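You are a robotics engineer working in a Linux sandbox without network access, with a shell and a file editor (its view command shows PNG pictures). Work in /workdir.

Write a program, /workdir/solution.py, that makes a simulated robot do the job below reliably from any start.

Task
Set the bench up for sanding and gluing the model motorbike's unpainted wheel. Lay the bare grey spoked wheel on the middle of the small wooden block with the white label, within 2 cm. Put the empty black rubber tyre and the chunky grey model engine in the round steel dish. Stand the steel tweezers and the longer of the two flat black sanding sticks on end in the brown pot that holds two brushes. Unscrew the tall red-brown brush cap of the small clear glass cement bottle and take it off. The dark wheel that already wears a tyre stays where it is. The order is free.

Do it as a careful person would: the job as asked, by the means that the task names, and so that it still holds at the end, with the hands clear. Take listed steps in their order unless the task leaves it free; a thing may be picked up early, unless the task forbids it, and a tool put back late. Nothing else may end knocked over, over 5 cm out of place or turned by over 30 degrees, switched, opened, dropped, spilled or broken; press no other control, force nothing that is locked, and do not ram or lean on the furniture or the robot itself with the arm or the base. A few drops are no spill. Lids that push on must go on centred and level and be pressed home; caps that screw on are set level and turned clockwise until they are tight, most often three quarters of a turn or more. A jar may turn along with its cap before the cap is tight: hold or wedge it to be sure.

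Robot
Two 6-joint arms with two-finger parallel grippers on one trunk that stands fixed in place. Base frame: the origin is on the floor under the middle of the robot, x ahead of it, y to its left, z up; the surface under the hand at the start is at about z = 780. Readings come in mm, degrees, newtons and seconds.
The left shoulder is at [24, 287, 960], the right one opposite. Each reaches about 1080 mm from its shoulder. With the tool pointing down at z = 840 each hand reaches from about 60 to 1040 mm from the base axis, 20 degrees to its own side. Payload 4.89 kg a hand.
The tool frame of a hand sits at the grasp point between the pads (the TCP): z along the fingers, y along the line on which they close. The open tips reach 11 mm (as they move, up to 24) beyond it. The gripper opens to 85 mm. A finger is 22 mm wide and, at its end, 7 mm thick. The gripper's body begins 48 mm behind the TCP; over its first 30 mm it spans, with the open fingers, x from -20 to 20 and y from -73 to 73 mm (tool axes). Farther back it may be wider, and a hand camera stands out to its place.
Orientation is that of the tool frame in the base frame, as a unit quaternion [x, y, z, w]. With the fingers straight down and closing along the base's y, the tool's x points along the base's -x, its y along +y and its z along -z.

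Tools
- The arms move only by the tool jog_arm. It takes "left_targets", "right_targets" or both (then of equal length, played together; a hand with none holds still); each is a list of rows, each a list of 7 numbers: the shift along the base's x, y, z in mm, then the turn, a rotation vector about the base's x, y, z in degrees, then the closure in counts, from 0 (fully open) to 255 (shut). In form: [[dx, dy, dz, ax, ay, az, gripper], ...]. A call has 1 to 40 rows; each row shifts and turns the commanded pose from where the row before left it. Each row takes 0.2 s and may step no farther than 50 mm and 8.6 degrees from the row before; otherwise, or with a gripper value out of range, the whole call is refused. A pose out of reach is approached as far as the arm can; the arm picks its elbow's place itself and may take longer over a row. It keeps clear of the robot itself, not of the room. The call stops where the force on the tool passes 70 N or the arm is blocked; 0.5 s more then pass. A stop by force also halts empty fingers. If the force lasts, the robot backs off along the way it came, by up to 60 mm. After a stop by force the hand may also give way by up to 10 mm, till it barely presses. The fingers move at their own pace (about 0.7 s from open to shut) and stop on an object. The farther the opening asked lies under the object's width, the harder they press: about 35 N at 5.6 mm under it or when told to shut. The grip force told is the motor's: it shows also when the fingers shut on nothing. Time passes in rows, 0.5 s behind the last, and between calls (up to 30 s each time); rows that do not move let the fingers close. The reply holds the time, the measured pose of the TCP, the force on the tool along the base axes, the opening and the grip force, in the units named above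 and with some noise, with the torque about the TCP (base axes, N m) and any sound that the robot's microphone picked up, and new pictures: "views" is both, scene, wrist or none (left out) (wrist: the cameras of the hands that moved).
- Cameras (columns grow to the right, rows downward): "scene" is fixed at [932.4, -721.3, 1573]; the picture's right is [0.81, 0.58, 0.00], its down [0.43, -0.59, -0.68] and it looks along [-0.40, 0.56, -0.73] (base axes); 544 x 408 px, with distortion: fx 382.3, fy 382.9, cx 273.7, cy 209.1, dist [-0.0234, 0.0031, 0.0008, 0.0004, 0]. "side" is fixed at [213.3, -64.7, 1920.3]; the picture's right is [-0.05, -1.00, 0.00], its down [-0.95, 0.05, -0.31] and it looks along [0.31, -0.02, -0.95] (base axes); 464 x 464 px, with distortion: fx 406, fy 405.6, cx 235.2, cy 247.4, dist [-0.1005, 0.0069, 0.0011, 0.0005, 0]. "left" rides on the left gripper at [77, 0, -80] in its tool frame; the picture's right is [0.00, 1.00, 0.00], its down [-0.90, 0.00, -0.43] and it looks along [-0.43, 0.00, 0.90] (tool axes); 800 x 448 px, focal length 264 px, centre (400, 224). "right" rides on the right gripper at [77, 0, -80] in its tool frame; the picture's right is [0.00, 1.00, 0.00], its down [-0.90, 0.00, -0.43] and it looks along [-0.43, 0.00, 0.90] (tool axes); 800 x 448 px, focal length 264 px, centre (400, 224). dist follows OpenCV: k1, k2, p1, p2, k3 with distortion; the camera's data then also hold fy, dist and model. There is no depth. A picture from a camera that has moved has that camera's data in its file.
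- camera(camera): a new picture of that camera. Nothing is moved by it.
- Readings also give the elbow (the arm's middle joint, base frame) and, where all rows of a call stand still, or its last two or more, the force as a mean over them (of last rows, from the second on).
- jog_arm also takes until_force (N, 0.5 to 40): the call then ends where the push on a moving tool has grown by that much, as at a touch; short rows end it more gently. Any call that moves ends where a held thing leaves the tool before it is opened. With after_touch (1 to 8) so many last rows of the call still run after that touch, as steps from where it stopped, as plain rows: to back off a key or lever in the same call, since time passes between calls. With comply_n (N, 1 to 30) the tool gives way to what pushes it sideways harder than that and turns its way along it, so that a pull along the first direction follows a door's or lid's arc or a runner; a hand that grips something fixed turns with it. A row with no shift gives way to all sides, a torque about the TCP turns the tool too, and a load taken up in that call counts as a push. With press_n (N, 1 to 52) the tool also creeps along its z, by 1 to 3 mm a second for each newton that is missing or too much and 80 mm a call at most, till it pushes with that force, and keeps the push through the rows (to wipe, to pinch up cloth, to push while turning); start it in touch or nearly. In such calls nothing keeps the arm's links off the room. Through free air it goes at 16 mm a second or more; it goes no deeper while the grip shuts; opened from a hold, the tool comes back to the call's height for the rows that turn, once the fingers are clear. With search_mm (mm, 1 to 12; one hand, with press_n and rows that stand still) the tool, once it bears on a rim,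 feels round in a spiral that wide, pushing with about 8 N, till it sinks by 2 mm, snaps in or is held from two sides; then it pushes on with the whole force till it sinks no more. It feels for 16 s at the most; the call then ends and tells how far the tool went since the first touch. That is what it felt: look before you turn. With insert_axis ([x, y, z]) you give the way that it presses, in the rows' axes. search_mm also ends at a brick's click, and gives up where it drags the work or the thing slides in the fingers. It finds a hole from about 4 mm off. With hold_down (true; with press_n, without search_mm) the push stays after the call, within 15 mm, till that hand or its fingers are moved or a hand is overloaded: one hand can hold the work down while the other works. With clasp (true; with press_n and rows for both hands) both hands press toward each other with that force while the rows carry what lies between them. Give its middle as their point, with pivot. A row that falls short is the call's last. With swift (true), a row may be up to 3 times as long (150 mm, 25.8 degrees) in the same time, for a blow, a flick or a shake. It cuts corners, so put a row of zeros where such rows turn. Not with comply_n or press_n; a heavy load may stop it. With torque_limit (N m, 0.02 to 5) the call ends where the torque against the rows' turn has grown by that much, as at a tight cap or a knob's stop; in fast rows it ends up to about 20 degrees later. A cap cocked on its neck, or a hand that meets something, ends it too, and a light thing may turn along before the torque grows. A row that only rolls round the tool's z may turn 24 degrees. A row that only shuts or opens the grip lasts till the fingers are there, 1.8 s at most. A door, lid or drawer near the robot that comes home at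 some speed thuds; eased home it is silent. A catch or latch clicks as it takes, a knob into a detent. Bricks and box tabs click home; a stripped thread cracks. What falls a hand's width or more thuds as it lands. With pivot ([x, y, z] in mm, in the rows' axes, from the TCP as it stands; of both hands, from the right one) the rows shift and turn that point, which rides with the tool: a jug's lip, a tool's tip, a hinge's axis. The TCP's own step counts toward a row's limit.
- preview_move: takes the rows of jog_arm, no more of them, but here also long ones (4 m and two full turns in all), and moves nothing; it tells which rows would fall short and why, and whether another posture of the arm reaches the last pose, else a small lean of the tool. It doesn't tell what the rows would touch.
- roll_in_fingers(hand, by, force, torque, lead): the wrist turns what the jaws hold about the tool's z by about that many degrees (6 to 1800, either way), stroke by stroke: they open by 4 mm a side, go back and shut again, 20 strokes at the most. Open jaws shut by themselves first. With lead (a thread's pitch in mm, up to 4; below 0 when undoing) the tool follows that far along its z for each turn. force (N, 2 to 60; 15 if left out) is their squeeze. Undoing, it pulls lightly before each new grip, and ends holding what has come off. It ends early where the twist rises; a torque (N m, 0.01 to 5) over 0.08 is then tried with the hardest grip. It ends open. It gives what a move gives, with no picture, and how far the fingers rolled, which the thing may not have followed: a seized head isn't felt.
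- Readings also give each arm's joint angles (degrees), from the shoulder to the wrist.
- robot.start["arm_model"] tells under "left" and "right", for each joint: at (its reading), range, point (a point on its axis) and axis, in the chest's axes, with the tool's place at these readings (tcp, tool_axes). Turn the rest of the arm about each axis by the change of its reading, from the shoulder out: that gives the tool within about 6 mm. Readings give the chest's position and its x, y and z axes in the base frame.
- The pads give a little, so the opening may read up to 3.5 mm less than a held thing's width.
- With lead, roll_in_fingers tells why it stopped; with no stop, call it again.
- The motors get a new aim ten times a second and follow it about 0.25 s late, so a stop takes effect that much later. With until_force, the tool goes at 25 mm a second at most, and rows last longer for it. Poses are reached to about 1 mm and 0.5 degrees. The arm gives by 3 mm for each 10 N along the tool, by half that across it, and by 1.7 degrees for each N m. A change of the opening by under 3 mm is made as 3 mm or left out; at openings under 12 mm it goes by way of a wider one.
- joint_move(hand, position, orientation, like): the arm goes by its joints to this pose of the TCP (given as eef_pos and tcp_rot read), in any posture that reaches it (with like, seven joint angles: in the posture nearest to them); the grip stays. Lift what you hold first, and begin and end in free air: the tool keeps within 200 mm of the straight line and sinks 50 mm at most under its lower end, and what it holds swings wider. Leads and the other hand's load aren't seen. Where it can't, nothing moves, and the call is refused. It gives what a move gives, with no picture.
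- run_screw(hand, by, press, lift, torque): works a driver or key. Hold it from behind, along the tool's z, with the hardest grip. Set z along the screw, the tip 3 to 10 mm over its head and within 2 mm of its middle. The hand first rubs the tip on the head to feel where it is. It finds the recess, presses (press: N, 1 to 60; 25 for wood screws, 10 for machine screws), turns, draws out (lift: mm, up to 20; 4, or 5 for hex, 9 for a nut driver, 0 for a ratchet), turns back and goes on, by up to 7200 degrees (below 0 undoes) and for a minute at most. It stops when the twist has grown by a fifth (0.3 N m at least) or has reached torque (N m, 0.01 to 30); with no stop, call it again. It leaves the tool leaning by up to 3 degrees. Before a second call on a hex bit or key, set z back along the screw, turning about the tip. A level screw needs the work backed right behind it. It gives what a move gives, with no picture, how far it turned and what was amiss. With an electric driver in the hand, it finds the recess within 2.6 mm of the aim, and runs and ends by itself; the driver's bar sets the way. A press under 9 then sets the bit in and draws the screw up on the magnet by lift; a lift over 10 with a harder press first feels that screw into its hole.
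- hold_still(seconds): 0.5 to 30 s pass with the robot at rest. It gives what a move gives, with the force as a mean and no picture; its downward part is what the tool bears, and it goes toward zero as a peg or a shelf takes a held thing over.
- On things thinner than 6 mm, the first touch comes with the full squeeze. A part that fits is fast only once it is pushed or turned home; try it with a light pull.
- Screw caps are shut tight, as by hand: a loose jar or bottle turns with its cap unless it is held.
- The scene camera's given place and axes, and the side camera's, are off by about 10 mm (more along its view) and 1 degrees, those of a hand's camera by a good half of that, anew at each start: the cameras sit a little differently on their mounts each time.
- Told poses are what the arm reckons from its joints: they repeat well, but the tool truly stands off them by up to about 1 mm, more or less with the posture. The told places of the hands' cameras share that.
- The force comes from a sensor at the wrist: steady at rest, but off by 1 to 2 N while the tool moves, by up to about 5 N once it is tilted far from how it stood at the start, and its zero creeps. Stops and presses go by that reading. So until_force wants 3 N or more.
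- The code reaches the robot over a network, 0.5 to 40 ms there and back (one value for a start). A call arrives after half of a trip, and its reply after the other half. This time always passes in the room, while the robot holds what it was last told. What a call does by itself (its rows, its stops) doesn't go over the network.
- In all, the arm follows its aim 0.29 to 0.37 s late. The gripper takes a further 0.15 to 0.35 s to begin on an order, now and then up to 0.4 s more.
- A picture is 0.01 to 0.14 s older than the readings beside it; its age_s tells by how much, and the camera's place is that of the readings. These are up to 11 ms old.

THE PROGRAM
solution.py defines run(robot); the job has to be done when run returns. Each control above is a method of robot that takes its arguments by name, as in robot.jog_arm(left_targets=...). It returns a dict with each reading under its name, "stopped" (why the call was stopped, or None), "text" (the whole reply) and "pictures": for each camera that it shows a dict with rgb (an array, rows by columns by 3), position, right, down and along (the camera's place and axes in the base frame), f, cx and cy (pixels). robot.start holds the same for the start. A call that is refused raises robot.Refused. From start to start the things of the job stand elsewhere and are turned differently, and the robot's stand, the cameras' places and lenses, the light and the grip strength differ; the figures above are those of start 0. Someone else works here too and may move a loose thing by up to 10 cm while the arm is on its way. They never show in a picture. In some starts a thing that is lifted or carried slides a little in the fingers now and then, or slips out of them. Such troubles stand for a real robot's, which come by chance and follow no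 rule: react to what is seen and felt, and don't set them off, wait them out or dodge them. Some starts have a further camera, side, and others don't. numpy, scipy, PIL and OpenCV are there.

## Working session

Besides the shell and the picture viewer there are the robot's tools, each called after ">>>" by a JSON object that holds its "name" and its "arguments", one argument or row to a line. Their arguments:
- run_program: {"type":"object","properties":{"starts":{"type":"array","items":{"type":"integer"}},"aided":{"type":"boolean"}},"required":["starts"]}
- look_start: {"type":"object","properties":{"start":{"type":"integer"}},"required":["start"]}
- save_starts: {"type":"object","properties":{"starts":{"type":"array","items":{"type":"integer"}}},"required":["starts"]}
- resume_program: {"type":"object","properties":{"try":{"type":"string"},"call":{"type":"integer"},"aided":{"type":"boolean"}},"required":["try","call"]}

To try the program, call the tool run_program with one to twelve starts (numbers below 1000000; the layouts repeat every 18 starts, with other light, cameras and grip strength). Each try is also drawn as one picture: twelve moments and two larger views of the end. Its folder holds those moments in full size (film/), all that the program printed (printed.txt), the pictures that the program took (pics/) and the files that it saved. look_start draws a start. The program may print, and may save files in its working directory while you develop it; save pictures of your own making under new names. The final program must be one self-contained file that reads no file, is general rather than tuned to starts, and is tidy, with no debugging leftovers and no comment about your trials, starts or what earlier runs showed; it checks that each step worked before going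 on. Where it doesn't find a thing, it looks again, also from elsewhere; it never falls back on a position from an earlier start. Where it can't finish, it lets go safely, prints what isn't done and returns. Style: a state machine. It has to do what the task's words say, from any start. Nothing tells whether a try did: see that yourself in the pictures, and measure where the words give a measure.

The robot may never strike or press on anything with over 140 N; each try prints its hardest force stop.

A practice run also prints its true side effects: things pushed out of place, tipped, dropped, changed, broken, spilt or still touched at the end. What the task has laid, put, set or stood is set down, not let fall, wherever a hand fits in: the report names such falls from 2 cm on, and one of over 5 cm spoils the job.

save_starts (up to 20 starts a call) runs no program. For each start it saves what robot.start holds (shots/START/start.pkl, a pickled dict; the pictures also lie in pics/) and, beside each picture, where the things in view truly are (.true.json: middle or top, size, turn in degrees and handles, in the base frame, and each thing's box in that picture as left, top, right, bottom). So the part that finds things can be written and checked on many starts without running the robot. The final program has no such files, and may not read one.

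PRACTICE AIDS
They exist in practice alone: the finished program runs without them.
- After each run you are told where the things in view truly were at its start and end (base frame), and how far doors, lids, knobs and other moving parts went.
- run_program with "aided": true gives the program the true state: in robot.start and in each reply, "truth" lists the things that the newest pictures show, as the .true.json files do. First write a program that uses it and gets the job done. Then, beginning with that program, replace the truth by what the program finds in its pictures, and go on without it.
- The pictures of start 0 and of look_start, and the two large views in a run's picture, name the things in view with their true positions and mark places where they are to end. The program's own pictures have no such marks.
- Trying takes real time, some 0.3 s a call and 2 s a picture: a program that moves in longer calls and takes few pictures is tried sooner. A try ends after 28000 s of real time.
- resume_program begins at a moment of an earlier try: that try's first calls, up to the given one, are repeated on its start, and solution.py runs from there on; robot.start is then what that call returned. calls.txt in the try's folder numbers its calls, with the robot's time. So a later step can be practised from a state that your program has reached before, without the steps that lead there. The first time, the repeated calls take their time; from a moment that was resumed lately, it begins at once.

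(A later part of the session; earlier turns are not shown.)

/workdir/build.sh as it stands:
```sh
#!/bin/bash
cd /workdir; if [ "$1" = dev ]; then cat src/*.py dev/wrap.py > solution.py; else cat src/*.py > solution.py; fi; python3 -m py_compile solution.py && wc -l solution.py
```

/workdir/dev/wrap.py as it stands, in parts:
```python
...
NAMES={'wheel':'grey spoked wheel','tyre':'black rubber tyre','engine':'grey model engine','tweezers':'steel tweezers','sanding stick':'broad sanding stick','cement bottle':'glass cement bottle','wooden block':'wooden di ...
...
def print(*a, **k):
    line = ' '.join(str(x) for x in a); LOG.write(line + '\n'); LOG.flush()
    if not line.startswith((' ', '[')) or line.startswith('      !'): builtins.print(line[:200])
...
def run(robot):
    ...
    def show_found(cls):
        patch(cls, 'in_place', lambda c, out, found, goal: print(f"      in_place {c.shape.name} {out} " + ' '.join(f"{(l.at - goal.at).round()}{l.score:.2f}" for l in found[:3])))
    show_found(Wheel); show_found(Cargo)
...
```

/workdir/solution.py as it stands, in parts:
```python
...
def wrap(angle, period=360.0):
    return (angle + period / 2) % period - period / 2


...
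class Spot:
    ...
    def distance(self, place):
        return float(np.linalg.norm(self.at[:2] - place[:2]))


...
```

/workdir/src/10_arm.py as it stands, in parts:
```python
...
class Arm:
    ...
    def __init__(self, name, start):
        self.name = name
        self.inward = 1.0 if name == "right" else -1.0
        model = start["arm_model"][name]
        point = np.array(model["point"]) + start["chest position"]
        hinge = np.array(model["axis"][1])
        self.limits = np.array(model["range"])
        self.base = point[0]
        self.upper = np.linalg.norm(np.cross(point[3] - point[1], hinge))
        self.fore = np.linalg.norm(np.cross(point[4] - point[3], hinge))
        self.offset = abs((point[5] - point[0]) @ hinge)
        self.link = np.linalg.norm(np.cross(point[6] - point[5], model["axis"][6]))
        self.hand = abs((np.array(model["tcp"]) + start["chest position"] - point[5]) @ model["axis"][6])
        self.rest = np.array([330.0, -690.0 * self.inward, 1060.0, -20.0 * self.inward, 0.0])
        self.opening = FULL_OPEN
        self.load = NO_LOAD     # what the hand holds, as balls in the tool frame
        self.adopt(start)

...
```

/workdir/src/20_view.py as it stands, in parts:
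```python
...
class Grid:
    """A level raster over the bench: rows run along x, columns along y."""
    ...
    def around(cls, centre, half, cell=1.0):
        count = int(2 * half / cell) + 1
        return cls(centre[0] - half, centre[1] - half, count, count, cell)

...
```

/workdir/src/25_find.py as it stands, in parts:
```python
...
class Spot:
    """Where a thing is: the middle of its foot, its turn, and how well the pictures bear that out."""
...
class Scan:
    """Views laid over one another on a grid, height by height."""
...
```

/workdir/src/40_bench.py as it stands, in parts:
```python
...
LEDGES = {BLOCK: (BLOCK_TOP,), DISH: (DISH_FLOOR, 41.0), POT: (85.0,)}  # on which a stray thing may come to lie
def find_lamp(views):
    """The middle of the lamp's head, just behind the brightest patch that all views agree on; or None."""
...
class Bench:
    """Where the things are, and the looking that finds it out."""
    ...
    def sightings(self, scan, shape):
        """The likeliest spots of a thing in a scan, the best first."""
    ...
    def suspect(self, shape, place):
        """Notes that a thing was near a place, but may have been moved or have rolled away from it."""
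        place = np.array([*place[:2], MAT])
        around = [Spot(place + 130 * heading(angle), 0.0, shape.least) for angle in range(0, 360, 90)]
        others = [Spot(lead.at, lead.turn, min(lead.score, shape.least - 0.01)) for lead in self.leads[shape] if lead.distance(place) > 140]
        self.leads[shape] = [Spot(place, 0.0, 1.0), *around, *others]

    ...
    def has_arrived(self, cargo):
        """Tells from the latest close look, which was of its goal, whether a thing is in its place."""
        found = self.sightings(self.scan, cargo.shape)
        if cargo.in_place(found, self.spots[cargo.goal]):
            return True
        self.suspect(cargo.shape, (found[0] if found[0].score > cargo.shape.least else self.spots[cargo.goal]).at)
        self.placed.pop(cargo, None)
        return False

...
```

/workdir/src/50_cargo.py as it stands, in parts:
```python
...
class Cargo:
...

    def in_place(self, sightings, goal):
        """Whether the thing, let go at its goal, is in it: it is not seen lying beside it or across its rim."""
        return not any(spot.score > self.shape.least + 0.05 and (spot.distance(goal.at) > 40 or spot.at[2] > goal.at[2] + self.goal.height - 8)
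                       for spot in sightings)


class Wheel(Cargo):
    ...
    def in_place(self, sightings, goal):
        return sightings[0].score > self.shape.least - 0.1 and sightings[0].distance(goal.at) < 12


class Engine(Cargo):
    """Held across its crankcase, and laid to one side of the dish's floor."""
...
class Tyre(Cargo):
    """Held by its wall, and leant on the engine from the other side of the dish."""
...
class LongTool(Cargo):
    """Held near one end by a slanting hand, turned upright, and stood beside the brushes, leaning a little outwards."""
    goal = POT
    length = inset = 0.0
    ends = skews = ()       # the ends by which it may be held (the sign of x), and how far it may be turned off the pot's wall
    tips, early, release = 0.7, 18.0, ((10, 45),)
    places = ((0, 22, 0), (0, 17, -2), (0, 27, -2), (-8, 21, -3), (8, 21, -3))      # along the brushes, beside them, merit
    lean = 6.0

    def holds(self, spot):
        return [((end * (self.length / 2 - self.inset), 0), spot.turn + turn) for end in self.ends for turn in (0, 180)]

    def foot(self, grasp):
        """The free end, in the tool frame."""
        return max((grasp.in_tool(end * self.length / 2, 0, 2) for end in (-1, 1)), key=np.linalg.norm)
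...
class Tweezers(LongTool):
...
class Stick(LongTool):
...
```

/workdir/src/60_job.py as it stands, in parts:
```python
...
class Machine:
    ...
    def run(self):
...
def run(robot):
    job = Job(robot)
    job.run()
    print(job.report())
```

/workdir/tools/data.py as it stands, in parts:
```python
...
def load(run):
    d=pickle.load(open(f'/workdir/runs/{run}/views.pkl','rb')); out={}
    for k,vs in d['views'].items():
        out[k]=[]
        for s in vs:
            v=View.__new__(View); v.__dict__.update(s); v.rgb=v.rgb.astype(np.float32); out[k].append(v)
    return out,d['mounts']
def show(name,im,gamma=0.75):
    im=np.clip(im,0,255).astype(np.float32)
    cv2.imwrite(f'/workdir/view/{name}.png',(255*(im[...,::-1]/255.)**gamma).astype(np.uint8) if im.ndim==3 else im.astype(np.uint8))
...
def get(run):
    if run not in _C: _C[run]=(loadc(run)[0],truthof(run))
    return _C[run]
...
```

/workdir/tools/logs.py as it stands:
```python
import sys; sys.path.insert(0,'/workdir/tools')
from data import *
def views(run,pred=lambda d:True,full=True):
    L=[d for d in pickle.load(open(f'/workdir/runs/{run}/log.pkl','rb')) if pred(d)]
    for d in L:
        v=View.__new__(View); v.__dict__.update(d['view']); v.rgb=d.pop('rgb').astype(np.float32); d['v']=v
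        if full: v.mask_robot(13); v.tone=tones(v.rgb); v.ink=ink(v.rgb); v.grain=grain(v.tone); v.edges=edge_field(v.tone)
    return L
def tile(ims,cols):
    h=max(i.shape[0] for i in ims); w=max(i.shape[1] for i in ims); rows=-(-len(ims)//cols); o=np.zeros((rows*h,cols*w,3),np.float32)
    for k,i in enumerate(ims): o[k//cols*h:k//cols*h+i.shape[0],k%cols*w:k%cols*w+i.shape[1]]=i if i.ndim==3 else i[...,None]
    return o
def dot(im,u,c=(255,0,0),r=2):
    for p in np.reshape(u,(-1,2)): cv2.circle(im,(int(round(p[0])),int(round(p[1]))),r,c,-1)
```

```bash
cd /workdir && sed -i 's/places = ((0, 22, 0), (0, 17, -2), (0, 27, -2), (-8, 21, -3), (8, 21, -3))  /places = ((0, 22, 0), (0, 18, -4), (0, 26, -4), (-8, 21, -5), (8, 21, -5))  /' src/50_cargo.py && cat > dev/t_check.py <<'E'
import sys,os; os.environ['OMP_NUM_THREADS']=os.environ['OPENBLAS_NUM_THREADS']='1'; sys.path.insert(0,'tools')
from logs import *
import multiprocessing as mp
cv2.setNumThreads(1)
np.set_printoptions(suppress=True,precision=1,linewidth=200)
def one(run):
    out=[]
    for c in (Wheel(),Engine(),Tyre(),Tweezers(),Stick()):
        L=views(run,lambda d:d['tag']=='check_place:'+c.shape.name)[-4:]
        if not L: continue
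        T=L[-1]['truth']; B=Bench(None); B.handled.add(c.shape); t0=time.time()
        for g in LEDGES:
            t=T.get(NAMES[g.name]); B.spots[g]=Spot(np.array([*t['centre'][:2],780.]),t['yaw'])
        g=B.spots[c.goal]; B.scan=Scan([d['v'] for d in L],Grid.around(g.at,161.5,1.5))
        f=B.sightings(B.scan,c.shape)
        out.append(f"{run[4:]} {c.shape.name:14} {c.in_place(f,g)} "+' '.join(f"{(l.at-g.at).round()}{l.score:.2f}" for l in f[:3])+f' {time.time()-t0:.0f}s')
    return out
with mp.Pool(2) as p: res=sum(p.map(one,sys.argv[1:],1),[])
for l in sorted(res,key=lambda l:l.split()[1]): print(l)
E
timeout 570 python3 dev/t_check.py 016_start1 016_start6 017_start101 017_start103 017_start105 017_start106 017_start107
```

```text
start1 engine         True [  6. -12.  14.]0.72 [  6. -12.  13.]0.72 [  8. -13.   6.]0.47 1s
start6 engine         True [ 6. 12. 15.]0.72 [ 6. 12. 15.]0.72 [ 9. 12.  6.]0.42 1s
start101 engine         True [-14.  -1.  15.]0.74 [-14.  -1.  15.]0.73 [-14.  -1.  15.]0.73 1s
start103 engine         True [12. 10. 16.]0.72 [12. 10. 16.]0.72 [14. 10.  6.]0.40 2s
start105 engine         True [  5. -15.  15.]0.70 [  5. -14.  16.]0.70 [  6. -14.   6.]0.44 1s
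start106 engine         True [-0. 15. 16.]0.76 [-0. 15. 16.]0.76 [ 1. 14.  6.]0.41 1s
start107 engine         True [  1. -16.  16.]0.67 [  1. -17.  16.]0.67 [  1. -15.   6.]0.45 2s
start1 sanding stick  True [-50.  75.  -2.]0.17 [-51. -87.   2.]0.13 [-49. -44.  -1.]0.12 4s
start6 sanding stick  True [118.   8.   3.]0.16 [113.   6.  11.]0.16 [128.  56.   2.]0.14 4s
start101 sanding stick  True [90. 41.  2.]0.17 [88. 48. 12.]0.16 [31. 68. -0.]0.14 3s
start103 sanding stick  True [-57.  80.  -2.]0.17 [-58.  80.   6.]0.16 [-29.  -2.  -2.]0.15 4s
start105 sanding stick  True [-128.  -17.    0.]0.22 [-125.  -23.    8.]0.19 [-126.  -32.    7.]0.16 4s
start107 sanding stick  True [-84.   9.  -1.]0.16 [   5. -163.    5.]0.12 [-117.   95.   16.]0.11 3s
start1 tweezers       True [-55.  78.   5.]0.30 [ -49. -143.   16.]0.28 [ -57. -156.    5.]0.27 3s
start6 tweezers       True [ 59. 121.   3.]0.33 [ 58. 121.   4.]0.32 [61. 98. -2.]0.27 3s
start101 tweezers       True [ 144. -150.    3.]0.36 [  44. -121.   -0.]0.29 [38. 94.  4.]0.27 3s
start103 tweezers       True [ -55. -128.   -1.]0.33 [ -55. -129.    4.]0.32 [-57. -62.  11.]0.26 4s
start105 tweezers       True [134. -97.   2.]0.26 [137. -85.  -2.]0.25 [136.  69.   1.]0.24 3s
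start106 tweezers       True [ -59. -112.   16.]0.39 [ -57. -149.    6.]0.36 [-61.  37.  -2.]0.32 3s
start107 tweezers       True [-107.  140.    6.]0.24 [-106.  136.   12.]0.23 [151.  95.   8.]0.23 3s
start1 tyre           True [ 2.  4. 18.]0.23 [4. 7. 8.]0.22 [10. -3.  2.]0.18 2s
start6 tyre           True [-1. -1. 18.]0.32 [ 2. -4.  6.]0.30 [ 2. -2. 12.]0.29 2s
start101 tyre           True [  2. -13.   8.]0.20 [  7. -10.  11.]0.20 [  6. -13.  -0.]0.19 1s
start103 tyre           True [  1. -13.  18.]0.25 [  2. -14.  16.]0.23 [  5. -15.   6.]0.21 2s
start105 tyre           True [-1.  2. 18.]0.39 [ 1.  0. 13.]0.36 [1. 0. 6.]0.34 2s
start106 tyre           True [-2. -3. 13.]0.32 [-2. -3. 13.]0.32 [-1. -3.  6.]0.30 2s
start107 tyre           True [-1.  3. 18.]0.35 [-2.  3. 16.]0.34 [2. 2. 1.]0.26 2s
start1 wheel          True [-1.  0. 16.]0.77 [-1.  0. 16.]0.77 [0. 0. 6.]0.50 1s
start6 wheel          True [ 0.  0. 17.]0.79 [ 0.  0. 16.]0.79 [2. 0. 6.]0.51 1s
start101 wheel          True [-0. -1. 17.]0.77 [ 0. -1. 16.]0.77 [ 2. -2.  6.]0.50 1s
start103 wheel          True [-0.  0. 18.]0.77 [-0.  0. 16.]0.75 [1. 1. 6.]0.48 1s
start105 wheel          True [ 1.  1. 18.]0.78 [ 2.  1. 16.]0.76 [3. 1. 6.]0.50 1s
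start106 wheel          True [-1.  0. 17.]0.80 [-1.  0. 16.]0.79 [1. 0. 6.]0.52 1s
start107 wheel          True [ 2. -1. 17.]0.76 [ 2. -1. 16.]0.75 [ 4. -1.  6.]0.52 1s
```

```bash
cd /workdir && python3 - <<'E'
exec(open('/dev/stdin').read()) if False else None
def sub(p,*pairs):
    s=open(p).read()
    for a,b in pairs:
        assert s.count(a)==1,(p,a,s.count(a))
        s=s.replace(a,b)
    open(p,'w').write(s)
sub('src/50_cargo.py',('''    def in_place(self, sightings, goal):
        """Whether the thing, let go at its goal, is in it: it is not seen lying beside it or across its rim."""
        return not any(spot.score > self.shape.least + 0.05 and (spot.distance(goal.at) > 40 or spot.at[2] > goal.at[2] + self.goal.height - 8)
                       for spot in sightings)
''','''    def in_place(self, seen, goal):
        """Whether the thing, let go at its goal, is in it: it is not seen lying beside it or across its rim."""
        return seen.score < self.shape.least or (seen.distance(goal.at) < 40 and seen.at[2] < goal.at[2] + self.goal.height - 8)
'''),('''    def in_place(self, sightings, goal):
        return sightings[0].score > self.shape.least - 0.1 and sightings[0].distance(goal.at) < 12''','''    def in_place(self, seen, goal):
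        return seen.score > self.shape.least and seen.distance(goal.at) < 12'''))
sub('src/40_bench.py',('''        found = self.sightings(self.scan, cargo.shape)
        if cargo.in_place(found, self.spots[cargo.goal]):
            return True
        self.suspect(cargo.shape, (found[0] if found[0].score > cargo.shape.least else self.spots[cargo.goal]).at)
''','''        seen, goal = self.sightings(self.scan, cargo.shape)[0], self.spots[cargo.goal]
        if cargo.in_place(seen, goal):
            return True
        self.suspect(cargo.shape, (seen if seen.score > cargo.shape.least else goal).at)
'''))
sub('dev/wrap.py',("""' '.join(f"{(l.at - goal.at).round()}{l.score:.2f}" for l in found[:3])""","""f"{(found.at - goal.at).round()}{found.score:.2f}\""""))
E
cat > tools/sub.py <<'E'
def sub(p,*pairs):
    s=open(p).read()
    for a,b in pairs:
        assert s.count(a)==1,(p,a,s.count(a))
        s=s.replace(a,b)
    open(p,'w').write(s)
E
./build.sh dev; python3 -m pyflakes solution.py 2>&1 | head
```

```text
1808 solution.py
python3.13: No module named pyflakes
```

>>> {"name": "run_program", "arguments": {
  "starts": [101,103,106,107],
  "aided": true
}}

```text
start 101: the simulator could not run this start; take another

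start 103: the simulator could not run this start; take another

start 106: the simulator could not run this start; take another

start 107: the program ran to its end; ended at 669 s after 441 calls; force stops 0; side effects: none; picture: runs/019_start107/film.png
truly, at the start (base frame, mm): grey spoked wheel middle [830.0, 26.0, 791.0], turned -75.0 degrees; wooden display base middle [422.0, 357.0, 789.0], turned 53.0 degrees; black rubber tyre middle [837.0, 172.0, 790.0]; dish top [386.0, -196.0, 794.0], turned -51.0 degrees; grey model engine middle [706.0, 93.0, 796.0], turned -156.0 degrees; steel tweezers middle [706.0, -72.0, 788.0], turned 76.0 degrees; brush pot middle [376.0, -441.0, 822.0], turned 165.0 degrees; broad sanding stick middle [852.0, -250.0, 785.0], turned -154.0 degrees; glass cement bottle middle [879.0, -138.0, 806.0], turned -94.0 degrees; timer dial middle [625.0, -335.0, 828.0], turned to 0.0 degrees (shut 0.0, open 355.0); lamp head middle [790.0, 468.0, 1173.0], turned to 0.0 degrees (shut -25.0, open 45.0); kitchen timer middle [625.0, -335.0, 797.0], turned -90.0 degrees; right mouse button middle [706.0, -235.0, 810.0], turned to -0.0 degrees (shut 0.0, open 2.0); black computer mouse middle [680.0, -219.0, 801.0], turned -87.0 degrees; white paint brush middle [363.0, -426.0, 848.0], turned -105.0 degrees; scroll wheel middle [712.0, -218.0, 802.0], turned to 0.0 degrees (shut 0.0, open 360.0)
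truly, at the end (base frame, mm): grey spoked wheel middle [423.0, 358.0, 803.0], turned -83.0 degrees; wooden display base middle [422.0, 357.0, 789.0], turned 53.0 degrees; black rubber tyre middle [381.0, -200.0, 816.0]; dish top [381.0, -191.0, 794.0], turned -50.0 degrees; grey model engine middle [392.0, -208.0, 807.0], turned -147.0 degrees; steel tweezers middle [382.0, -412.0, 840.0], turned -112.0 degrees; brush pot middle [376.0, -441.0, 822.0], turned 165.0 degrees; broad sanding stick middle [364.0, -469.0, 855.0], turned -111.0 degrees; glass cement bottle middle [878.0, -138.0, 806.0], turned -94.0 degrees; green paint brush middle [357.0, -447.0, 848.0], turned -104.0 degrees; white paint brush middle [363.0, -426.0, 848.0], turned -105.0 degrees; tweezer leg middle [388.0, -414.0, 848.0], turned to -0.0 degrees (shut 0.0, open 6.0); wooden stirrer middle [607.0, 605.0, 781.0], turned -88.0 degrees; yellow paint brush middle [642.0, 590.0, 782.0], turned -96.0 degrees; pencil middle [650.0, -575.0, 784.0], turned -2.0 degrees
truly, parts that move: timer dial turns from 0 (shut) to 355 (open) degrees: 0 at the start, 0 to 0 on the way, 0 at the end; lamp head turns from -25 (shut) to 45 (open) degrees: 0 at the start, 0 to 0 on the way, 0 at the end; right mouse button turns from 0 (shut) to 2 (open) degrees: -0 at the start, -0 to -0 on the way, -0 at the end; scroll wheel turns from 0 (shut) to 360 (open) degrees: 0 at the start, 0 to 0 on the way, 0 at the end; tweezer leg turns from 0 (shut) to 6 (open) degrees: -0 at the start, -0 to -0 on the way, -0 at the end; left mouse button turns from 0 (shut) to 2 (open) degrees: -0 at the start, -0 to -0 on the way, -0 at the end; nipper handle turns from 0 (shut) to 18 (open) degrees: -0 at the start, -0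 to -0 on the way, -0 at the end; turntable switch turns from 0 (shut) to 24 (open) degrees: -0 at the start, -0 to -0 on the way, -0 at the end
The job is done.
end calls 441 t 669 real 2205
```

```bash
cd /workdir; ls -la runs/019_*; for s in 101 103 106; do echo "== $s"; tail -5 runs/019_start$s/*.txt 2>/dev/null | cut -c1-200; done; free -m; nproc; ps aux --sort=-rss | head -8 | cut -c1-200; cat /sys/fs/cgroup/memory.max /sys/fs/cgroup/memory.events /sys/fs/cgroup/memory.peak 2>/dev/null
```

```text
runs/019_start101:
total 260
drwxr-xr-x  4 agent agent   4096 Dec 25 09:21 .
drwxr-xr-x 41 agent agent   4096 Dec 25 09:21 ..
drwxr-xr-x  2 agent agent  20480 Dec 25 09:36 .link
-rw-r--r--  1 agent agent   7470 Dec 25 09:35 log.txt
drwxr-xr-x  2 agent agent   4096 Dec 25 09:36 pics
-rw-r--r--  1 agent agent    294 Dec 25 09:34 printed.txt
-rw-r--r--  1 agent agent 119265 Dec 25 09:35 replies.txt
-rw-r--r--  1 agent agent  93781 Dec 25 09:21 solution.py

runs/019_start103:
total 264
drwxr-xr-x  4 agent agent   4096 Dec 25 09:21 .
drwxr-xr-x 41 agent agent   4096 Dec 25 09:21 ..
drwxr-xr-x  2 agent agent  20480 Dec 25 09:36 .link
-rw-r--r--  1 agent agent   4939 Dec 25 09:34 log.txt
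drwxr-xr-x  2 agent agent  12288 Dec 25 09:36 pics
-rw-r--r--  1 agent agent    102 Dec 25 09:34 printed.txt
-rw-r--r--  1 agent agent 118442 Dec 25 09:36 replies.txt
-rw-r--r--  1 agent agent  93781 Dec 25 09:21 solution.py

runs/019_start106:
total 256
drwxr-xr-x  4 agent agent   4096 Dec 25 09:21 .
drwxr-xr-x 41 agent agent   4096 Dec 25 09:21 ..
drwxr-xr-x  2 agent agent  20480 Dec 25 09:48 .link
-rw-r--r--  1 agent agent   8544 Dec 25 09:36 log.txt
drwxr-xr-x  2 agent agent   4096 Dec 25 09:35 pics
-rw-r--r--  1 agent agent      0 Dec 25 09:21 printed.txt
-rw-r--r--  1 agent agent 119711 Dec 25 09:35 replies.txt
-rw-r--r--  1 agent agent  93781 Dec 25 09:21 solution.py

runs/019_start107:
total 108600
drwxr-xr-x  4 agent agent      4096 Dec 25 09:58 .
drwxr-xr-x 41 agent agent      4096 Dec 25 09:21 ..
-rw-r--r--  1 agent agent      9170 Jan  1  1970 calls.txt
drwxr-xr-x  2 agent agent      4096 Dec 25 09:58 film
-rw-r--r--  1 agent agent   1524194 Jan  1  1970 film.png
-rw-r--r--  1 agent agent 109329804 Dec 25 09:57 log.pkl
-rw-r--r--  1 agent agent     11135 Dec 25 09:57 log.txt
drwxr-xr-x  2 agent agent     12288 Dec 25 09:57 pics
-rw-r--r--  1 agent agent        47 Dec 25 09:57 printed.txt
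-rw-r--r--  1 agent agent    194280 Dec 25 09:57 replies.txt
-rw-r--r--  1 agent agent     93781 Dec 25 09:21 solution.py
== 101
== 103
== 106
               total        used        free      shared  buff/cache   available
Mem:            3984         342        3590          13         274        3642
Swap:              0           0           0
2
USER       PID %CPU %MEM    VSZ   RSS TTY      STAT START   TIME COMMAND
root         1  0.8  0.3  65924 13572 ?        S<Ll 04:24   2:51 /process_api --firecracker-init --addr 0.0.0.0:2024 --max-ws-buffer-size 32768 --block-local-connections --log-vsock-port 5002 --contro
agent     1615 50.0  0.1   7112  4240 ?        R    09:59   0:00 ps aux --sort=-rss
agent     1617  0.0  0.0   7696  3392 ?        S    09:59   0:00 cut -c1-200
agent     1616  0.0  0.0   7696  3268 ?        S    09:59   0:00 head -8
agent      444  0.0  0.0   5972  3248 ?        Ss   04:24   0:01 bash /dev/fd/3
agent     1602  0.0  0.0   5972  3240 ?        S    09:59   0:00 bash /dev/fd/3
```

```bash
cd /workdir && cut -c1-200 runs/019_start107/log.txt | grep -v "^      ~" | head -150
```

```text
[0 t0 r0] survey:
      lamp [ 690.  420. 1175.] mounts {'left': array([ 1. , -0. ,  0.4,  1. , -6.3, -3.3]), 'right': array([ -0.1,   0. ,  -0.1,  -3.7,   3.2, -11. ])}
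      wheel: [831.  27.]0.58 [ 956. -124.]0.28 [706.  85.]0.25 [888. -38.]0.25 err [1. 1.] turn 0
      tyre: [838. 173.]0.77 [885. 296.]0.43 [884.   3.]0.26 [773. 259.]0.25 err [0.6 1.4] turn 0
      engine: [700.  88.]0.45 [830. 160.]0.33 [907.   6.]0.33 [870.   9.]0.31 err [ 0.2 -1.3] turn -1
      tweezers: [710. -73.]0.58 [740. 240.]0.50 [ 787. -328.]0.44 [ 782. -312.]0.44 err [ 1.9 -0.1] turn -1
      sanding stick: [ 851. -250.]0.47 [386. 312.]0.31 [ 851. -269.]0.29 [910. 261.]0.26 err [-0.9 -0.5] turn -1
      cement bottle: [ 880. -138.]0.43 [ 867. -133.]0.31 [ 368. -465.]0.27 [ 890. -191.]0.23 err [ 1.4 -0.4] turn 0
      wooden block: [422. 357.]0.74 [504. 297.]0.34 [973.  16.]0.30 [932.  94.]0.18 err [0.1 0.4] turn 1
      steel dish: [ 387. -197.]0.64 [951. -80.]0.19 [402. 361.]0.17 [834. 262.]0.16 err [ 0.6 -0.6] turn 0
      brush pot: [ 374. -444.]0.53 [ 244. -148.]0.13 [ 244. -128.]0.11 [230. 163.]0.10 err [-2.3 -3.4] turn 1
[55 t65 r209] start:wheel
      look wooden block at [422.1 357.4]: [422. 357.]0.77c
      located wooden block [422.4 357.4 780.5] 53 s 0.77 err [0.4 0.4] turn 0
      look wheel at [831.  27.]: [831.  26.]0.56c
      located wheel [831.1  26.1 782.6] 0 s 0.56 err [1.1 0.1] turn 0
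      grasp left [831.1  26.1 804.2 -15.    0. ]
[81 t117 r293] approach:wheel
[87 t124 r303] take:wheel
      feel 11.5 at [829.8  26.3 800.3 -14.8   0.2]
      squeeze 55.9 20.3
[93 t133 r340] carry:wheel
      located wooden block [422.4 357.4 780.5] 53 s 0.77 err [0.4 0.4] turn 0
      seat [422.4 357.4 818.1 -20.    0. ] off [0. 0. 0.] m 10.7
[98 t141 r359] line_up:wheel
[98 t141 r359] set_down:wheel
      feel 6.8 at [421.6 357.8 815.9 -20.   -0.2]
[101 t146 r369] check_place:wheel
      look wooden block at [422.4 357.4]: [552. 357.]0.50 [422. 487.]0.50 [292. 357.]0.50 [422. 227.]0.50 [422. 357.]0.78c
      located wooden block [422.3 357.3 780.5] 53 s 0.78 err [0.3 0.3] turn 0
      in_place wheel True [ 1.  0. 16.]0.77
[113 t153 r389] start:engine
      look steel dish at [ 386.6 -196.6]: [ 387. -195.]0.67c
      located steel dish [ 387.1 -195.2  780.5] 0 s 0.67 err [1.1 0.8] turn 0
      look engine at [700.1  87.6]: [830. 160.]0.33 [907.   6.]0.33 [870.   9.]0.31 [701.  89.]0.55c
      located engine [700.8  89.3 783.5] -157 s 0.55 err [0.8 0.4] turn -1
      grasp right [700.8  89.3 815.3  23.    0. ]
[137 t174 r436] approach:engine
[145 t189 r455] take:engine
      feel 10.2 at [701.   91.3 805.1  23.4   0. ]
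      squeeze 26.5 19.0
[152 t201 r483] carry:engine
      located steel dish [ 387.1 -195.2  780.5] 0 s 0.67 err [1.1 0.8] turn 0
      seat [ 388.9 -210.3  826.3   30.     0. ] off [  7.  -12.1   0. ] m 11.2
[157 t207 r495] line_up:engine
[157 t207 r495] set_down:engine
      feel 10.2 at [ 389.5 -209.4  827.4   29.8    0.2]
[160 t214 r505] check_place:engine
      look steel dish at [ 387.1 -195.2]: [ 517. -195.]0.40 [387. -65.]0.40 [ 257. -195.]0.40 [ 387. -325.]0.40 [ 386. -197.]0.64c
      located steel dish [ 385.7 -196.7  781.1] 0 s 0.64 err [-0.3 -0.7] turn 0
      in_place engine True [  3. -14.  14.]0.66
[172 t220 r523] start:tyre
      located steel dish [ 385.7 -196.7  781.1] 0 s 0.64 err [-0.3 -0.7] turn 0
      look tyre at [837.6 173.4]: [885. 296.]0.43 [837. 173.]0.86c [887. 294.]0.43
      located tyre [837.2 172.8 782.6] 0 s 0.86 err [0.2 0.8] turn 0
      grasp left [811.2 168.8 810.1 -90.  -15. ]
[186 t238 r553] approach:tyre
[192 t246 r565] take:tyre
      feel 10.3 at [809.4 169.2 808.7 -90.1 -14.9]
      squeeze 9.7 10.3
[197 t253 r585] carry:tyre
      located steel dish [ 385.7 -196.7  781.1] 0 s 0.64 err [-0.3 -0.7] turn 0
      seat [ 369.  -175.7  822.6 -150.   -15. ] off [-0.2  0.4  0. ] m 8.1
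[202 t260 r626] line_up:tyre
[202 t260 r626] set_down:tyre
      feel 8.2 at [ 368.1 -175.8  821.8 -149.9  -14.6]
[207 t269 r673] check_place:tyre
      look steel dish at [ 385.7 -196.7]: [ 516. -197.]0.40 [386. -67.]0.40 [ 256. -197.]0.40 [ 386. -327.]0.40 [ 382. -191.]0.73c
      located steel dish [ 382.1 -190.6  780.8] 0 s 0.73 err [1.1 0.4] turn 0
      in_place tyre True [  2. -14.  12.]0.33
[219 t278 r699] start:tweezers
      look brush pot at [ 373.7 -444.4]: [ 376. -441.]0.50c
      located brush pot [ 375.5 -441.2  780.5] 160 s 0.50 err [-0.5 -0.2] turn -5
      look tweezers at [709.8 -72.6]: [740. 240.]0.50 [ 787. -328.]0.44 [ 782. -312.]0.44 [707. -78.]0.58c
      located tweezers [707.4 -77.6 780.5] 76 s 0.58 err [-1.6 -6.1] turn -0
      grasp right [ 696.8 -119.9  807.8 -104.   -30. ]
[245 t305 r754] approach:tweezers
[251 t316 r767] take:tweezers
      feel 12.0 at [ 696.8 -119.6  809.1 -104.   -30.1]
      squeeze 3.2 34.3
[257 t324 r784] carry:tweezers
      located brush pot [ 375.5 -441.2  780.5] 160 s 0.50 err [-0.5 -0.2] turn -5
      seat [ 394.6 -390.1  883.4 -110.4   64.4] off [ 7.7 20.6  9. ] m 8.3
[262 t332 r806] line_up:tweezers
[262 t332 r806] set_down:tweezers
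      feel 15.3 at [ 395.1 -389.7  889.6 -110.6   64.3]
[265 t341 r820] check_place:tweezers
      look brush pot at [ 375.5 -441.2]: [ 506. -441.]0.35 [ 376. -311.]0.35 [ 246. -441.]0.35 [ 376. -571.]0.35 [ 375. -441.]0.49c
      located brush pot [ 375.5 -441.   780.5] 159 s 0.49 err [-0.5 -0. ] turn -6
      in_place tweezers True [-105.  138.   11.]0.24
[277 t351 r844] start:sanding stick
      located brush pot [ 375.5 -441.   780.5] 159 s 0.49 err [-0.5 -0. ] turn -6
      look sanding stick at [ 851.1 -250.5]: [386. 312.]0.31 [910. 261.]0.26 [ 851. -251.]0.50c
      located sanding stick [ 851.3 -250.6  782. ] -154 s 0.50 err [-0.7 -0.6] turn -0
      grasp right [ 804.9 -272.9  809.2 -154.3  -30. ]
[289 t364 r873] approach:sanding stick
[295 t376 r887] take:sanding stick
      feel 10.6 at [ 803.7 -272.9  808.2 -154.   -30.1]
      squeeze 21.6 19.5
[301 t384 r900] carry:sanding stick
      located brush pot [ 375.5 -441.   780.5] 159 s 0.49 err [-0.5 -0. ] turn -6
      seat [ 371.8 -450.8  910.6 -110.8   53.5] off [ -7.8 -20.6   9. ] m 8.0
[306 t408 r1656] line_up:sanding stick
      droop 1.5
[307 t408 r1659] set_down:sanding stick
      feel 9.3 at [ 372.  -450.7  910.9 -110.6   53.7]
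[310 t419 r1670] check_place:sanding stick
      look brush pot at [ 375.5 -441. ]: [ 505. -441.]0.35 [ 375. -311.]0.35 [ 245. -441.]0.35 [ 375. -571.]0.35 [ 375. -441.]0.45c
      located brush pot [ 375.3 -441.2  780.5] 160 s 0.45 err [-0.7 -0.2] turn -5
      in_place sanding stick True [-84. -20.  -2.]0.16
[322 t432 r1695] start:cap
      look cement bottle at [ 880.4 -138.4]: [ 878. -138.]0.68c
      located cement bottle [ 878.4 -138.3  782.9] 0 s 0.68 err [-0.6 -0.3] turn 0
[334 t453 r1724] hold_bottle:cap
      feel None at [ 879.6 -125.1  807.1   85.   -60. ]
      holder left 85 turner 85
[344 t481 r1753] reach_cap:cap
      feel None at [ 871.9 -147.6  850.1   55.    35. ]
[348 t491 r1770] turn_cap:cap
[352 t500 r1798] turn_cap:cap
[356 t509 r1827] turn_cap:cap
[360 t518 r1851] turn_cap:cap
[364 t527 r1874] turn_cap:cap
[368 t537 r1898] turn_cap:cap
[372 t546 r1923] turn_cap:cap
[374 t551 r1941] lift_cap:cap
      pull 0.1
      pull 0.2
      feel None at [ 883.2 -148.6  904.6  115.    35. ]
[378 t559 r1975] release_bottle:cap
[382 t572 r2007] lay_cap:cap
      feel 8.5 at [784.2 -81.9 806.3 119.9 -55.1]
[387 t588 r2045] check_cap:cap
[399 t599 r2072] review:
      look wooden block at [422.3 357.3]: [552. 357.]0.50 [422. 487.]0.50 [292. 357.]0.50 [422. 227.]0.50 [422. 357.]0.77c
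      located wooden block [422.4 357.  780.5] 54 s 0.77 err [0.4 0. ] turn 1
      in_place wheel True [ 0.  1. 17.]0.76
      look steel dish at [ 382.1 -190.6]: [ 512. -191.]0.40 [382. -61.]0.40 [ 252. -191.]0.40 [ 382. -321.]0.40 [ 382. -191.]0.72c
      located steel dish [ 382.2 -190.5  781.1] 0 s 0.72 err [1.2 0.5] turn 0
      in_place engine True [  4. -21.  14.]0.31
      in_place tyre True [  3. -14.  13.]0.33
      look brush pot at [ 375.3 -441.2]: [ 505. -441.]0.35 [ 375. -311.]0.35 [ 245. -441.]0.35 [ 375. -571.]0.35 [ 375. -442.]0.45c
      located brush pot [ 375.5 -441.5  780.5] 160 s 0.45 err [-0.5 -0.5] turn -5
      in_place tweezers True [-104.  138.   16.]0.27
      in_place sanding stick True [-84. -18.  -2.]0.15
[439 t656 r2191] finish:
The job is done.
end calls 441 t 669 real 2205
```

```bash
cd /workdir && cat > dev/v_lamp.py <<'E'
import sys; sys.path.insert(0,'tools')
from logs import *
ims=[]
for run in sys.argv[1:]:
    L=views(run,lambda d:d['tag'].startswith('survey') and d['pose'][4]>50)
    print(run,[d['pose'] for d in L], find_lamp([d['v'] for d in L]) if L else None, L[0]['truth'].get('lamp head') if L else None)
    for d in L:
        im=d['v'].rgb*(0.5+0.5*d['v'].free[...,None]); ims.append(cv2.resize(im,None,fx=.6,fy=.6))
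show('a',tile(ims,3),0.8)
E
python3 dev/v_lamp.py 019_start107
```

```text
019_start107 [array([ 600.,  220., 1100.,   30.,   85.]), array([ 500.,  400., 1110.,   20.,   85.]), array([ 520.,  560., 1120.,    0.,   85.])] None {'name': 'lamp head', 'centre': [790.0, 468.0, 1173.0], 'moves': 'turns', 'axis': [0.83, -0.55, 0.0], 'pivot': [790.0, 470.0, 1175.0], 'now': 0.0, 'shut_open': [-25.0, 45.0]}
```

View /workdir/view/a.png

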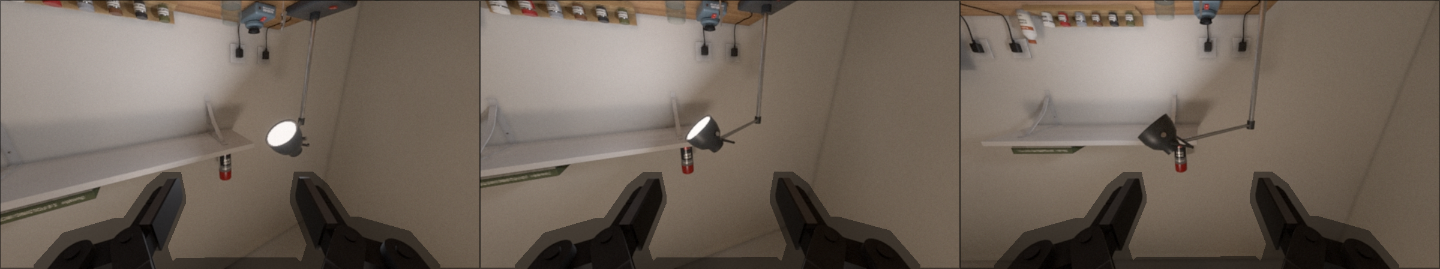

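```bash
cd /workdir && python3 - <<'E'
import re,glob
for f in sorted(glob.glob('runs/01[6-9]*/log.txt')):
    r=[(int(m[1]),int(m[2])) for m in re.finditer(r'^\[(\d+) t\d+ r(\d+)\]',open(f).read(),re.M)]
    print(f,r[-1:] ,[(a,b) for a,b in zip(r,r[1:]) if b[1]-a[1]>250])
E
ls -la --time-style=full-iso runs/019_start106/.link | tail -5; ls -la --time-style=full-iso runs/019_start101/.link | tail -3; grep -n -E "grasp|~|^\[" runs/019_start101/log.txt | cut -c1-150 | head -70
```

```text
runs/017_start100/log.txt [(36, 214)] []
runs/017_start101/log.txt [(309, 2674)] [((36, 210), (54, 1358))]
runs/017_start102/log.txt [(0, 0)] []
runs/017_start103/log.txt [(341, 2707)] [((36, 211), (53, 1357))]
runs/017_start104/log.txt [(0, 0)] []
runs/017_start105/log.txt [(291, 2526)] [((36, 209), (53, 1348))]
runs/017_start106/log.txt [(264, 2245)] [((64, 262), (67, 1353))]
runs/017_start107/log.txt [(292, 2495)] [((0, 0), (36, 1252))]
runs/019_start101/log.txt [(260, 817)] []
runs/019_start103/log.txt [(276, 788)] []
runs/019_start106/log.txt [(296, 900)] []
runs/019_start107/log.txt [(439, 2191)] [((301, 900), (306, 1656))]
-rw-r--r-- 1 agent agent   182 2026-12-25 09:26:57.957705125 +0000 call97
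-rw-r--r-- 1 agent agent   222 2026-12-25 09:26:58.443910970 +0000 call98
-rw-r--r-- 1 agent agent   430 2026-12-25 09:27:01.163910848 +0000 call99
-rw-r--r-- 1 agent agent     6 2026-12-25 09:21:08.038811751 +0000 pid
-rw-r--r-- 1 agent agent     0 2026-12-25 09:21:09.711926631 +0000 up
-rw-r--r-- 1 agent agent   430 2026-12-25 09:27:16.335910166 +0000 call99
-rw-r--r-- 1 agent agent     6 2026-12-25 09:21:08.277261380 +0000 pid
-rw-r--r-- 1 agent agent     0 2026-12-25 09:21:09.491926641 +0000 up
1:[0 t0 r0] survey:
12:[55 t67 r212] start:wheel
17:      grasp left [695.4 -26.2 804.8 -30.    0. ]
18:[81 t120 r298] approach:wheel
19:[87 t127 r309] take:wheel
22:      ~93 grey spoked wheel [695. -27. 791.] -> [695. -27. 805.] yaw -1.0->-1.0
23:[93 t137 r346] carry:wheel
26:      ~95 grey spoked wheel [695. -27. 805.] -> [387. 290. 821.] yaw -1.0->8.0
27:      ~98 grey spoked wheel [387. 290. 821.] -> [359. 301. 821.] yaw 8.0->8.0
28:[98 t144 r367] line_up:wheel
29:[98 t144 r367] set_down:wheel
30:      ~99 grey spoked wheel [359. 301. 821.] -> [359. 301. 804.] yaw 8.0->8.0
32:[101 t150 r377] check_place:wheel
36:[113 t157 r397] start:engine
41:      grasp right [493.1  11.  813.2  55.1   0. ]
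42:[137 t176 r439] approach:engine
43:[145 t191 r458] take:engine
46:      ~152 grey model engine [496.  19. 793.] -> [496.  19. 808.] yaw -124.0->-124.0
47:[152 t203 r486] carry:engine
50:      ~154 grey model engine [496.  19. 808.] -> [257. 128. 843.] yaw -124.0->-109.0
51:      ~157 grey model engine [257. 128. 843.] -> [232.  98. 842.] yaw -109.0->-109.0
52:[157 t209 r500] line_up:engine
53:[157 t209 r500] set_down:engine
54:      ~158 grey model engine [232.  98. 842.] -> [232.  98. 807.] yaw -109.0->-109.0
56:[160 t215 r510] check_place:engine
60:[172 t223 r529] start:tyre
64:      grasp right [755.  203.1 810.4  50.   15. ]
65:[184 t236 r551] approach:tyre
66:[190 t246 r564] take:tyre
69:      ~196 black rubber tyre [740. 222. 793.] -> [740. 222. 808.] yaw None->None
70:[196 t255 r600] carry:tyre
73:      ~198 black rubber tyre [740. 222. 808.] -> [242. 144. 862.] yaw None->None
74:      ~201 black rubber tyre [242. 144. 862.] -> [251.  92. 853.] yaw None->None
75:[201 t261 r644] line_up:tyre
76:[201 t261 r644] set_down:tyre
77:      ~202 black rubber tyre [251.  92. 853.] -> [254.  91. 814.] yaw None->None
79:      ~203 black rubber tyre [254.  91. 814.] -> [251.  90. 815.] yaw None->None
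80:      ~204 black rubber tyre [251.  90. 815.] -> [248.  89. 818.] yaw None->None
81:      ~205 black rubber tyre [248.  89. 818.] -> [245.  92. 819.] yaw None->None
82:      ~205 steel parts dish [250.  90. 801.] -> [253.  88. 801.] yaw 38.0->39.0
83:      ~206 black rubber tyre [245.  92. 819.] -> [250.  88. 815.] yaw None->None
84:[206 t271 r697] check_place:tyre
88:[218 t279 r718] start:tweezers
93:      grasp left [ 652.2   18.2  810.2 -105.   -30. ]
94:[242 t301 r763] approach:tweezers
95:[250 t317 r782] take:tweezers
98:      ~256 steel tweezers [661.  66. 788.] -> [661.  66. 803.] yaw 75.0->75.0
99:[256 t326 r805] carry:tweezers
102:      ~258 steel tweezers [661.  66. 802.] -> [603. -50. 787.] yaw 75.0->73.0
106:[258 t329 r815] recover:tweezers
107:[260 t332 r817] start:tweezers
110:      ~274 tiny black bracket [592.  68. 785.] -> [591.  82. 785.] yaw -85.0->-38.0
```

```bash
cd /workdir && ls runs/019_start101/pics | head -5; ls runs/019_start101/pics | wc -l; cat runs/019_start101/pics/$(ls runs/019_start101/pics | grep json | head -1); cat > dev/v_track.py <<'E'
import sys,json; sys.path.insert(0,'tools')
from logs import *
run=sys.argv[1]; p=np.array(list(map(float,sys.argv[2:5]))); half=float(sys.argv[5]); ims=[]
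for f in sorted(glob.glob(f'runs/{run}/pics/*.json')):
    if 'true' in f or not ('left' in f or 'right' in f): continue
    j=json.load(open(f)); j=j.get('camera',j) if isinstance(j.get('camera'),dict) else j
    A=np.array([j[k] for k in('right','down','along')]).T; eye=np.array(j['position'])
    a=np.arange(-half,half,half/60); P=p+a[None,:,None]*[1,0,0]-a[:,None,None]*[0,1,0]; l=(P-eye)@A
    if l[...,2].min()<20: continue
    u=(l[...,:2]/l[...,2:]*j['f']+[j['cx'],j['cy']]).astype(np.float32); c=u[60,60]
    if not(20<c[0]<780 and 20<c[1]<430) or np.linalg.norm(p-eye)>420: continue
    im=cv2.remap(cv2.imread(f[:-5]+'.png')[...,::-1],u[...,0],u[...,1],cv2.INTER_CUBIC).astype(np.float32).copy()
    cv2.putText(im,os.path.basename(f)[:5],(2,12),0,.45,(255,0,0),1); ims.append(im)
show('a',tile(ims,10),0.7)
E
python3 dev/v_track.py 019_start101 592 68 785 60
```

```text
000_left.json
000_left.png
000_right.json
000_right.png
000_scene.json
166
{"position": [445.8, 201.7, 1173.1], "right": [-0.001, 1.0, -0.0005], "down": [0.9025, 0.0012, 0.4307], "along": [0.4307, -0.0, -0.9025], "f": 264.4, "cx": 400.0, "cy": 224.0, "age_s": 0.04}
```

View /workdir/view/a.png

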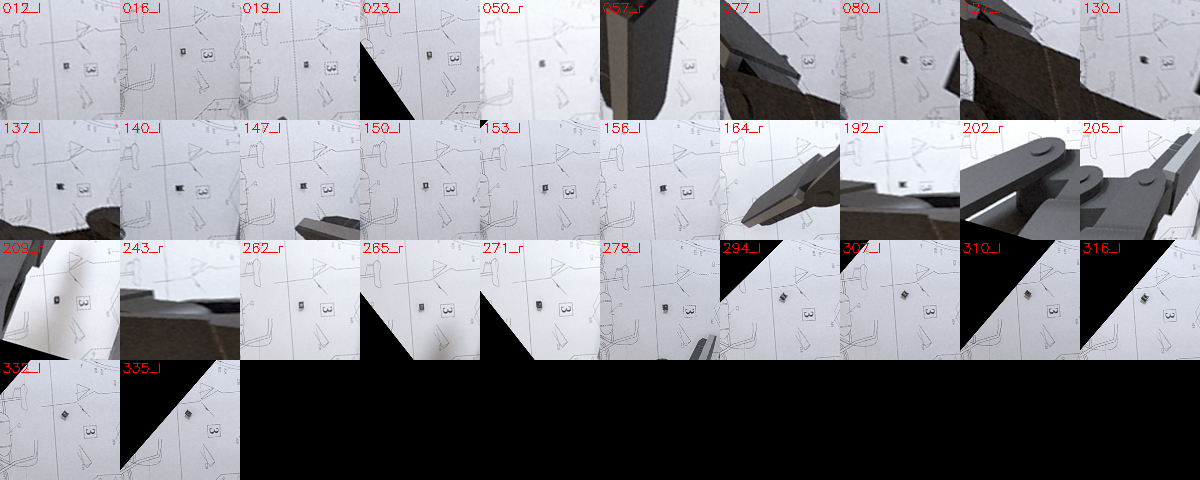

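```bash
cd /workdir && grep -h "~" runs/01[67]*/log.txt runs/019*/log.txt | grep -v -E "spoked wheel|rubber tyre|model engine|steel tweezers|broad sanding|parts dish" | cut -c1-140; grep -n bracket runs/017_start101/log.txt; awk '/^== 25[5-9] /,/^== 260/' runs/019_start101/replies.txt | grep -E "^==|left_eef|left_tcp|stopped|heard|left_wrist" | cut -c1-200
```

```text
      ~61 curved black tubing [711.  21. 784.] -> [711.  19. 788.] yaw None->None
      ~62 curved black tubing [711.  19. 788.] -> [711.  21. 784.] yaw None->None
      ~300 brown brush cap [779. -88. 821.] -> [779. -88. 827.] yaw -35.0->-35.0
      ~302 brown brush cap [779. -88. 827.] -> [779. -88. 875.] yaw -35.0->-35.0
      ~306 brown brush cap [779. -88. 875.] -> [689. -25. 817.] yaw -35.0->-41.0
      ~307 brown brush cap [689. -25. 817.] -> [688. -25. 797.] yaw -41.0->-61.0
      ~307 curved black tubing [711.  20. 784.] -> [706.  27. 784.] yaw None->None
      ~307 grey engine plate [738.  36. 785.] -> [732.  42. 785.] yaw -90.0->-90.0
      ~308 brown brush cap [688. -25. 797.] -> [689. -21. 799.] yaw -61.0->-102.0
      ~310 lamp head [ 690.  518. 1173.] -> [ 643.  555. 1173.] yaw None->None
      ~335 brown brush cap [929.  13. 821.] -> [929.  13. 826.] yaw -29.0->-29.0
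      ~337 brown brush cap [929.  13. 826.] -> [928.  14. 875.] yaw -29.0->-31.0
      ~341 brown brush cap [928.  14. 874.] -> [535.  67. 809.] yaw -31.0->86.0
      ~282 brown brush cap [877. -88. 821.] -> [877. -87. 825.] yaw -34.0->-34.0
      ~284 brown brush cap [877. -87. 826.] -> [876. -88. 875.] yaw -34.0->-34.0
      ~288 brown brush cap [876. -88. 875.] -> [764. -73. 820.] yaw -34.0->-31.0
      ~289 brown brush cap [764. -73. 820.] -> [764. -73. 797.] yaw -31.0->-31.0
      ~290 brown brush cap [764. -73. 797.] -> [764. -69. 800.] yaw -31.0->-82.0
      ~252 green paint brush [ 208. -136.  847.] -> [ 211. -132.  847.] yaw -132.0->-132.0
      ~227 white paint brush [ 363. -426.  848.] -> [ 361. -429.  848.] yaw -105.0->-106.0
      ~283 brown brush cap [ 879. -139.  820.] -> [ 879. -139.  826.] yaw -35.0->-35.0
      ~285 brown brush cap [ 879. -139.  826.] -> [ 879. -138.  874.] yaw -35.0->-35.0
      ~289 brown brush cap [ 879. -139.  874.] -> [870. -39. 818.] yaw -35.0->70.0
      ~290 brown brush cap [870. -39. 818.] -> [870. -39. 797.] yaw 70.0->70.0
      ~290 grey engine plate [838. -14. 785.] -> [840.  -9. 785.] yaw -90.0->-89.0
      ~290 curved black tubing [811. -29. 784.] -> [814. -25. 784.] yaw None->None
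      ~291 brown brush cap [870. -39. 797.] -> [867. -38. 800.] yaw 70.0->89.0
      ~274 tiny black bracket [592.  68. 785.] -> [591.  82. 785.] yaw -85.0->-38.0
      ~376 brown brush cap [ 879. -139.  820.] -> [ 879. -139.  827.] yaw -37.0->-37.0
      ~378 brown brush cap [ 879. -139.  827.] -> [ 880. -139.  875.] yaw -37.0->-37.0
      ~384 brown brush cap [ 879. -139.  873.] -> [ 801. -112.  818.] yaw -38.0->31.0
      ~385 brown brush cap [ 801. -112.  818.] -> [ 801. -112.  797.] yaw 31.0->31.0
      ~386 brown brush cap [ 801. -112.  797.] -> [ 800. -109.  800.] yaw 31.0->53.0
== 255 jog_arm take:tweezers
left_eef_pos: [652.0, 18.5, 811.6]
left_tcp_rot: [0.767, 0.587, 0.206, -0.157]
left_wrist_force: [0.7, 0.5, -1.3]
== 256 jog_arm take:tweezers
left_eef_pos: [652.4, 18.2, 826.2]
left_tcp_rot: [0.767, 0.587, 0.206, -0.157]
left_wrist_force: [0.6, 0.6, -1.8]
== 257 preview_move carry:tweezers
== 258 jog_arm carry:tweezers
left_eef_pos: [558.4, -133.2, 898.9]
left_tcp_rot: [0.803, 0.586, 0.09, -0.065]
left_wrist_force: [0.4, 0.6, -0.8]
heard: thud
stopped in row 10 (left hand): the held thing left the tool; the commanded pose is now the measured one
== 259 jog_arm recover:tweezers
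left_eef_pos: [558.2, -133.4, 899.0]
left_tcp_rot: [0.803, 0.586, 0.09, -0.065]
left_wrist_force: [0.6, 0.7, -0.7]
== 260 jog_arm recover:tweezers
```

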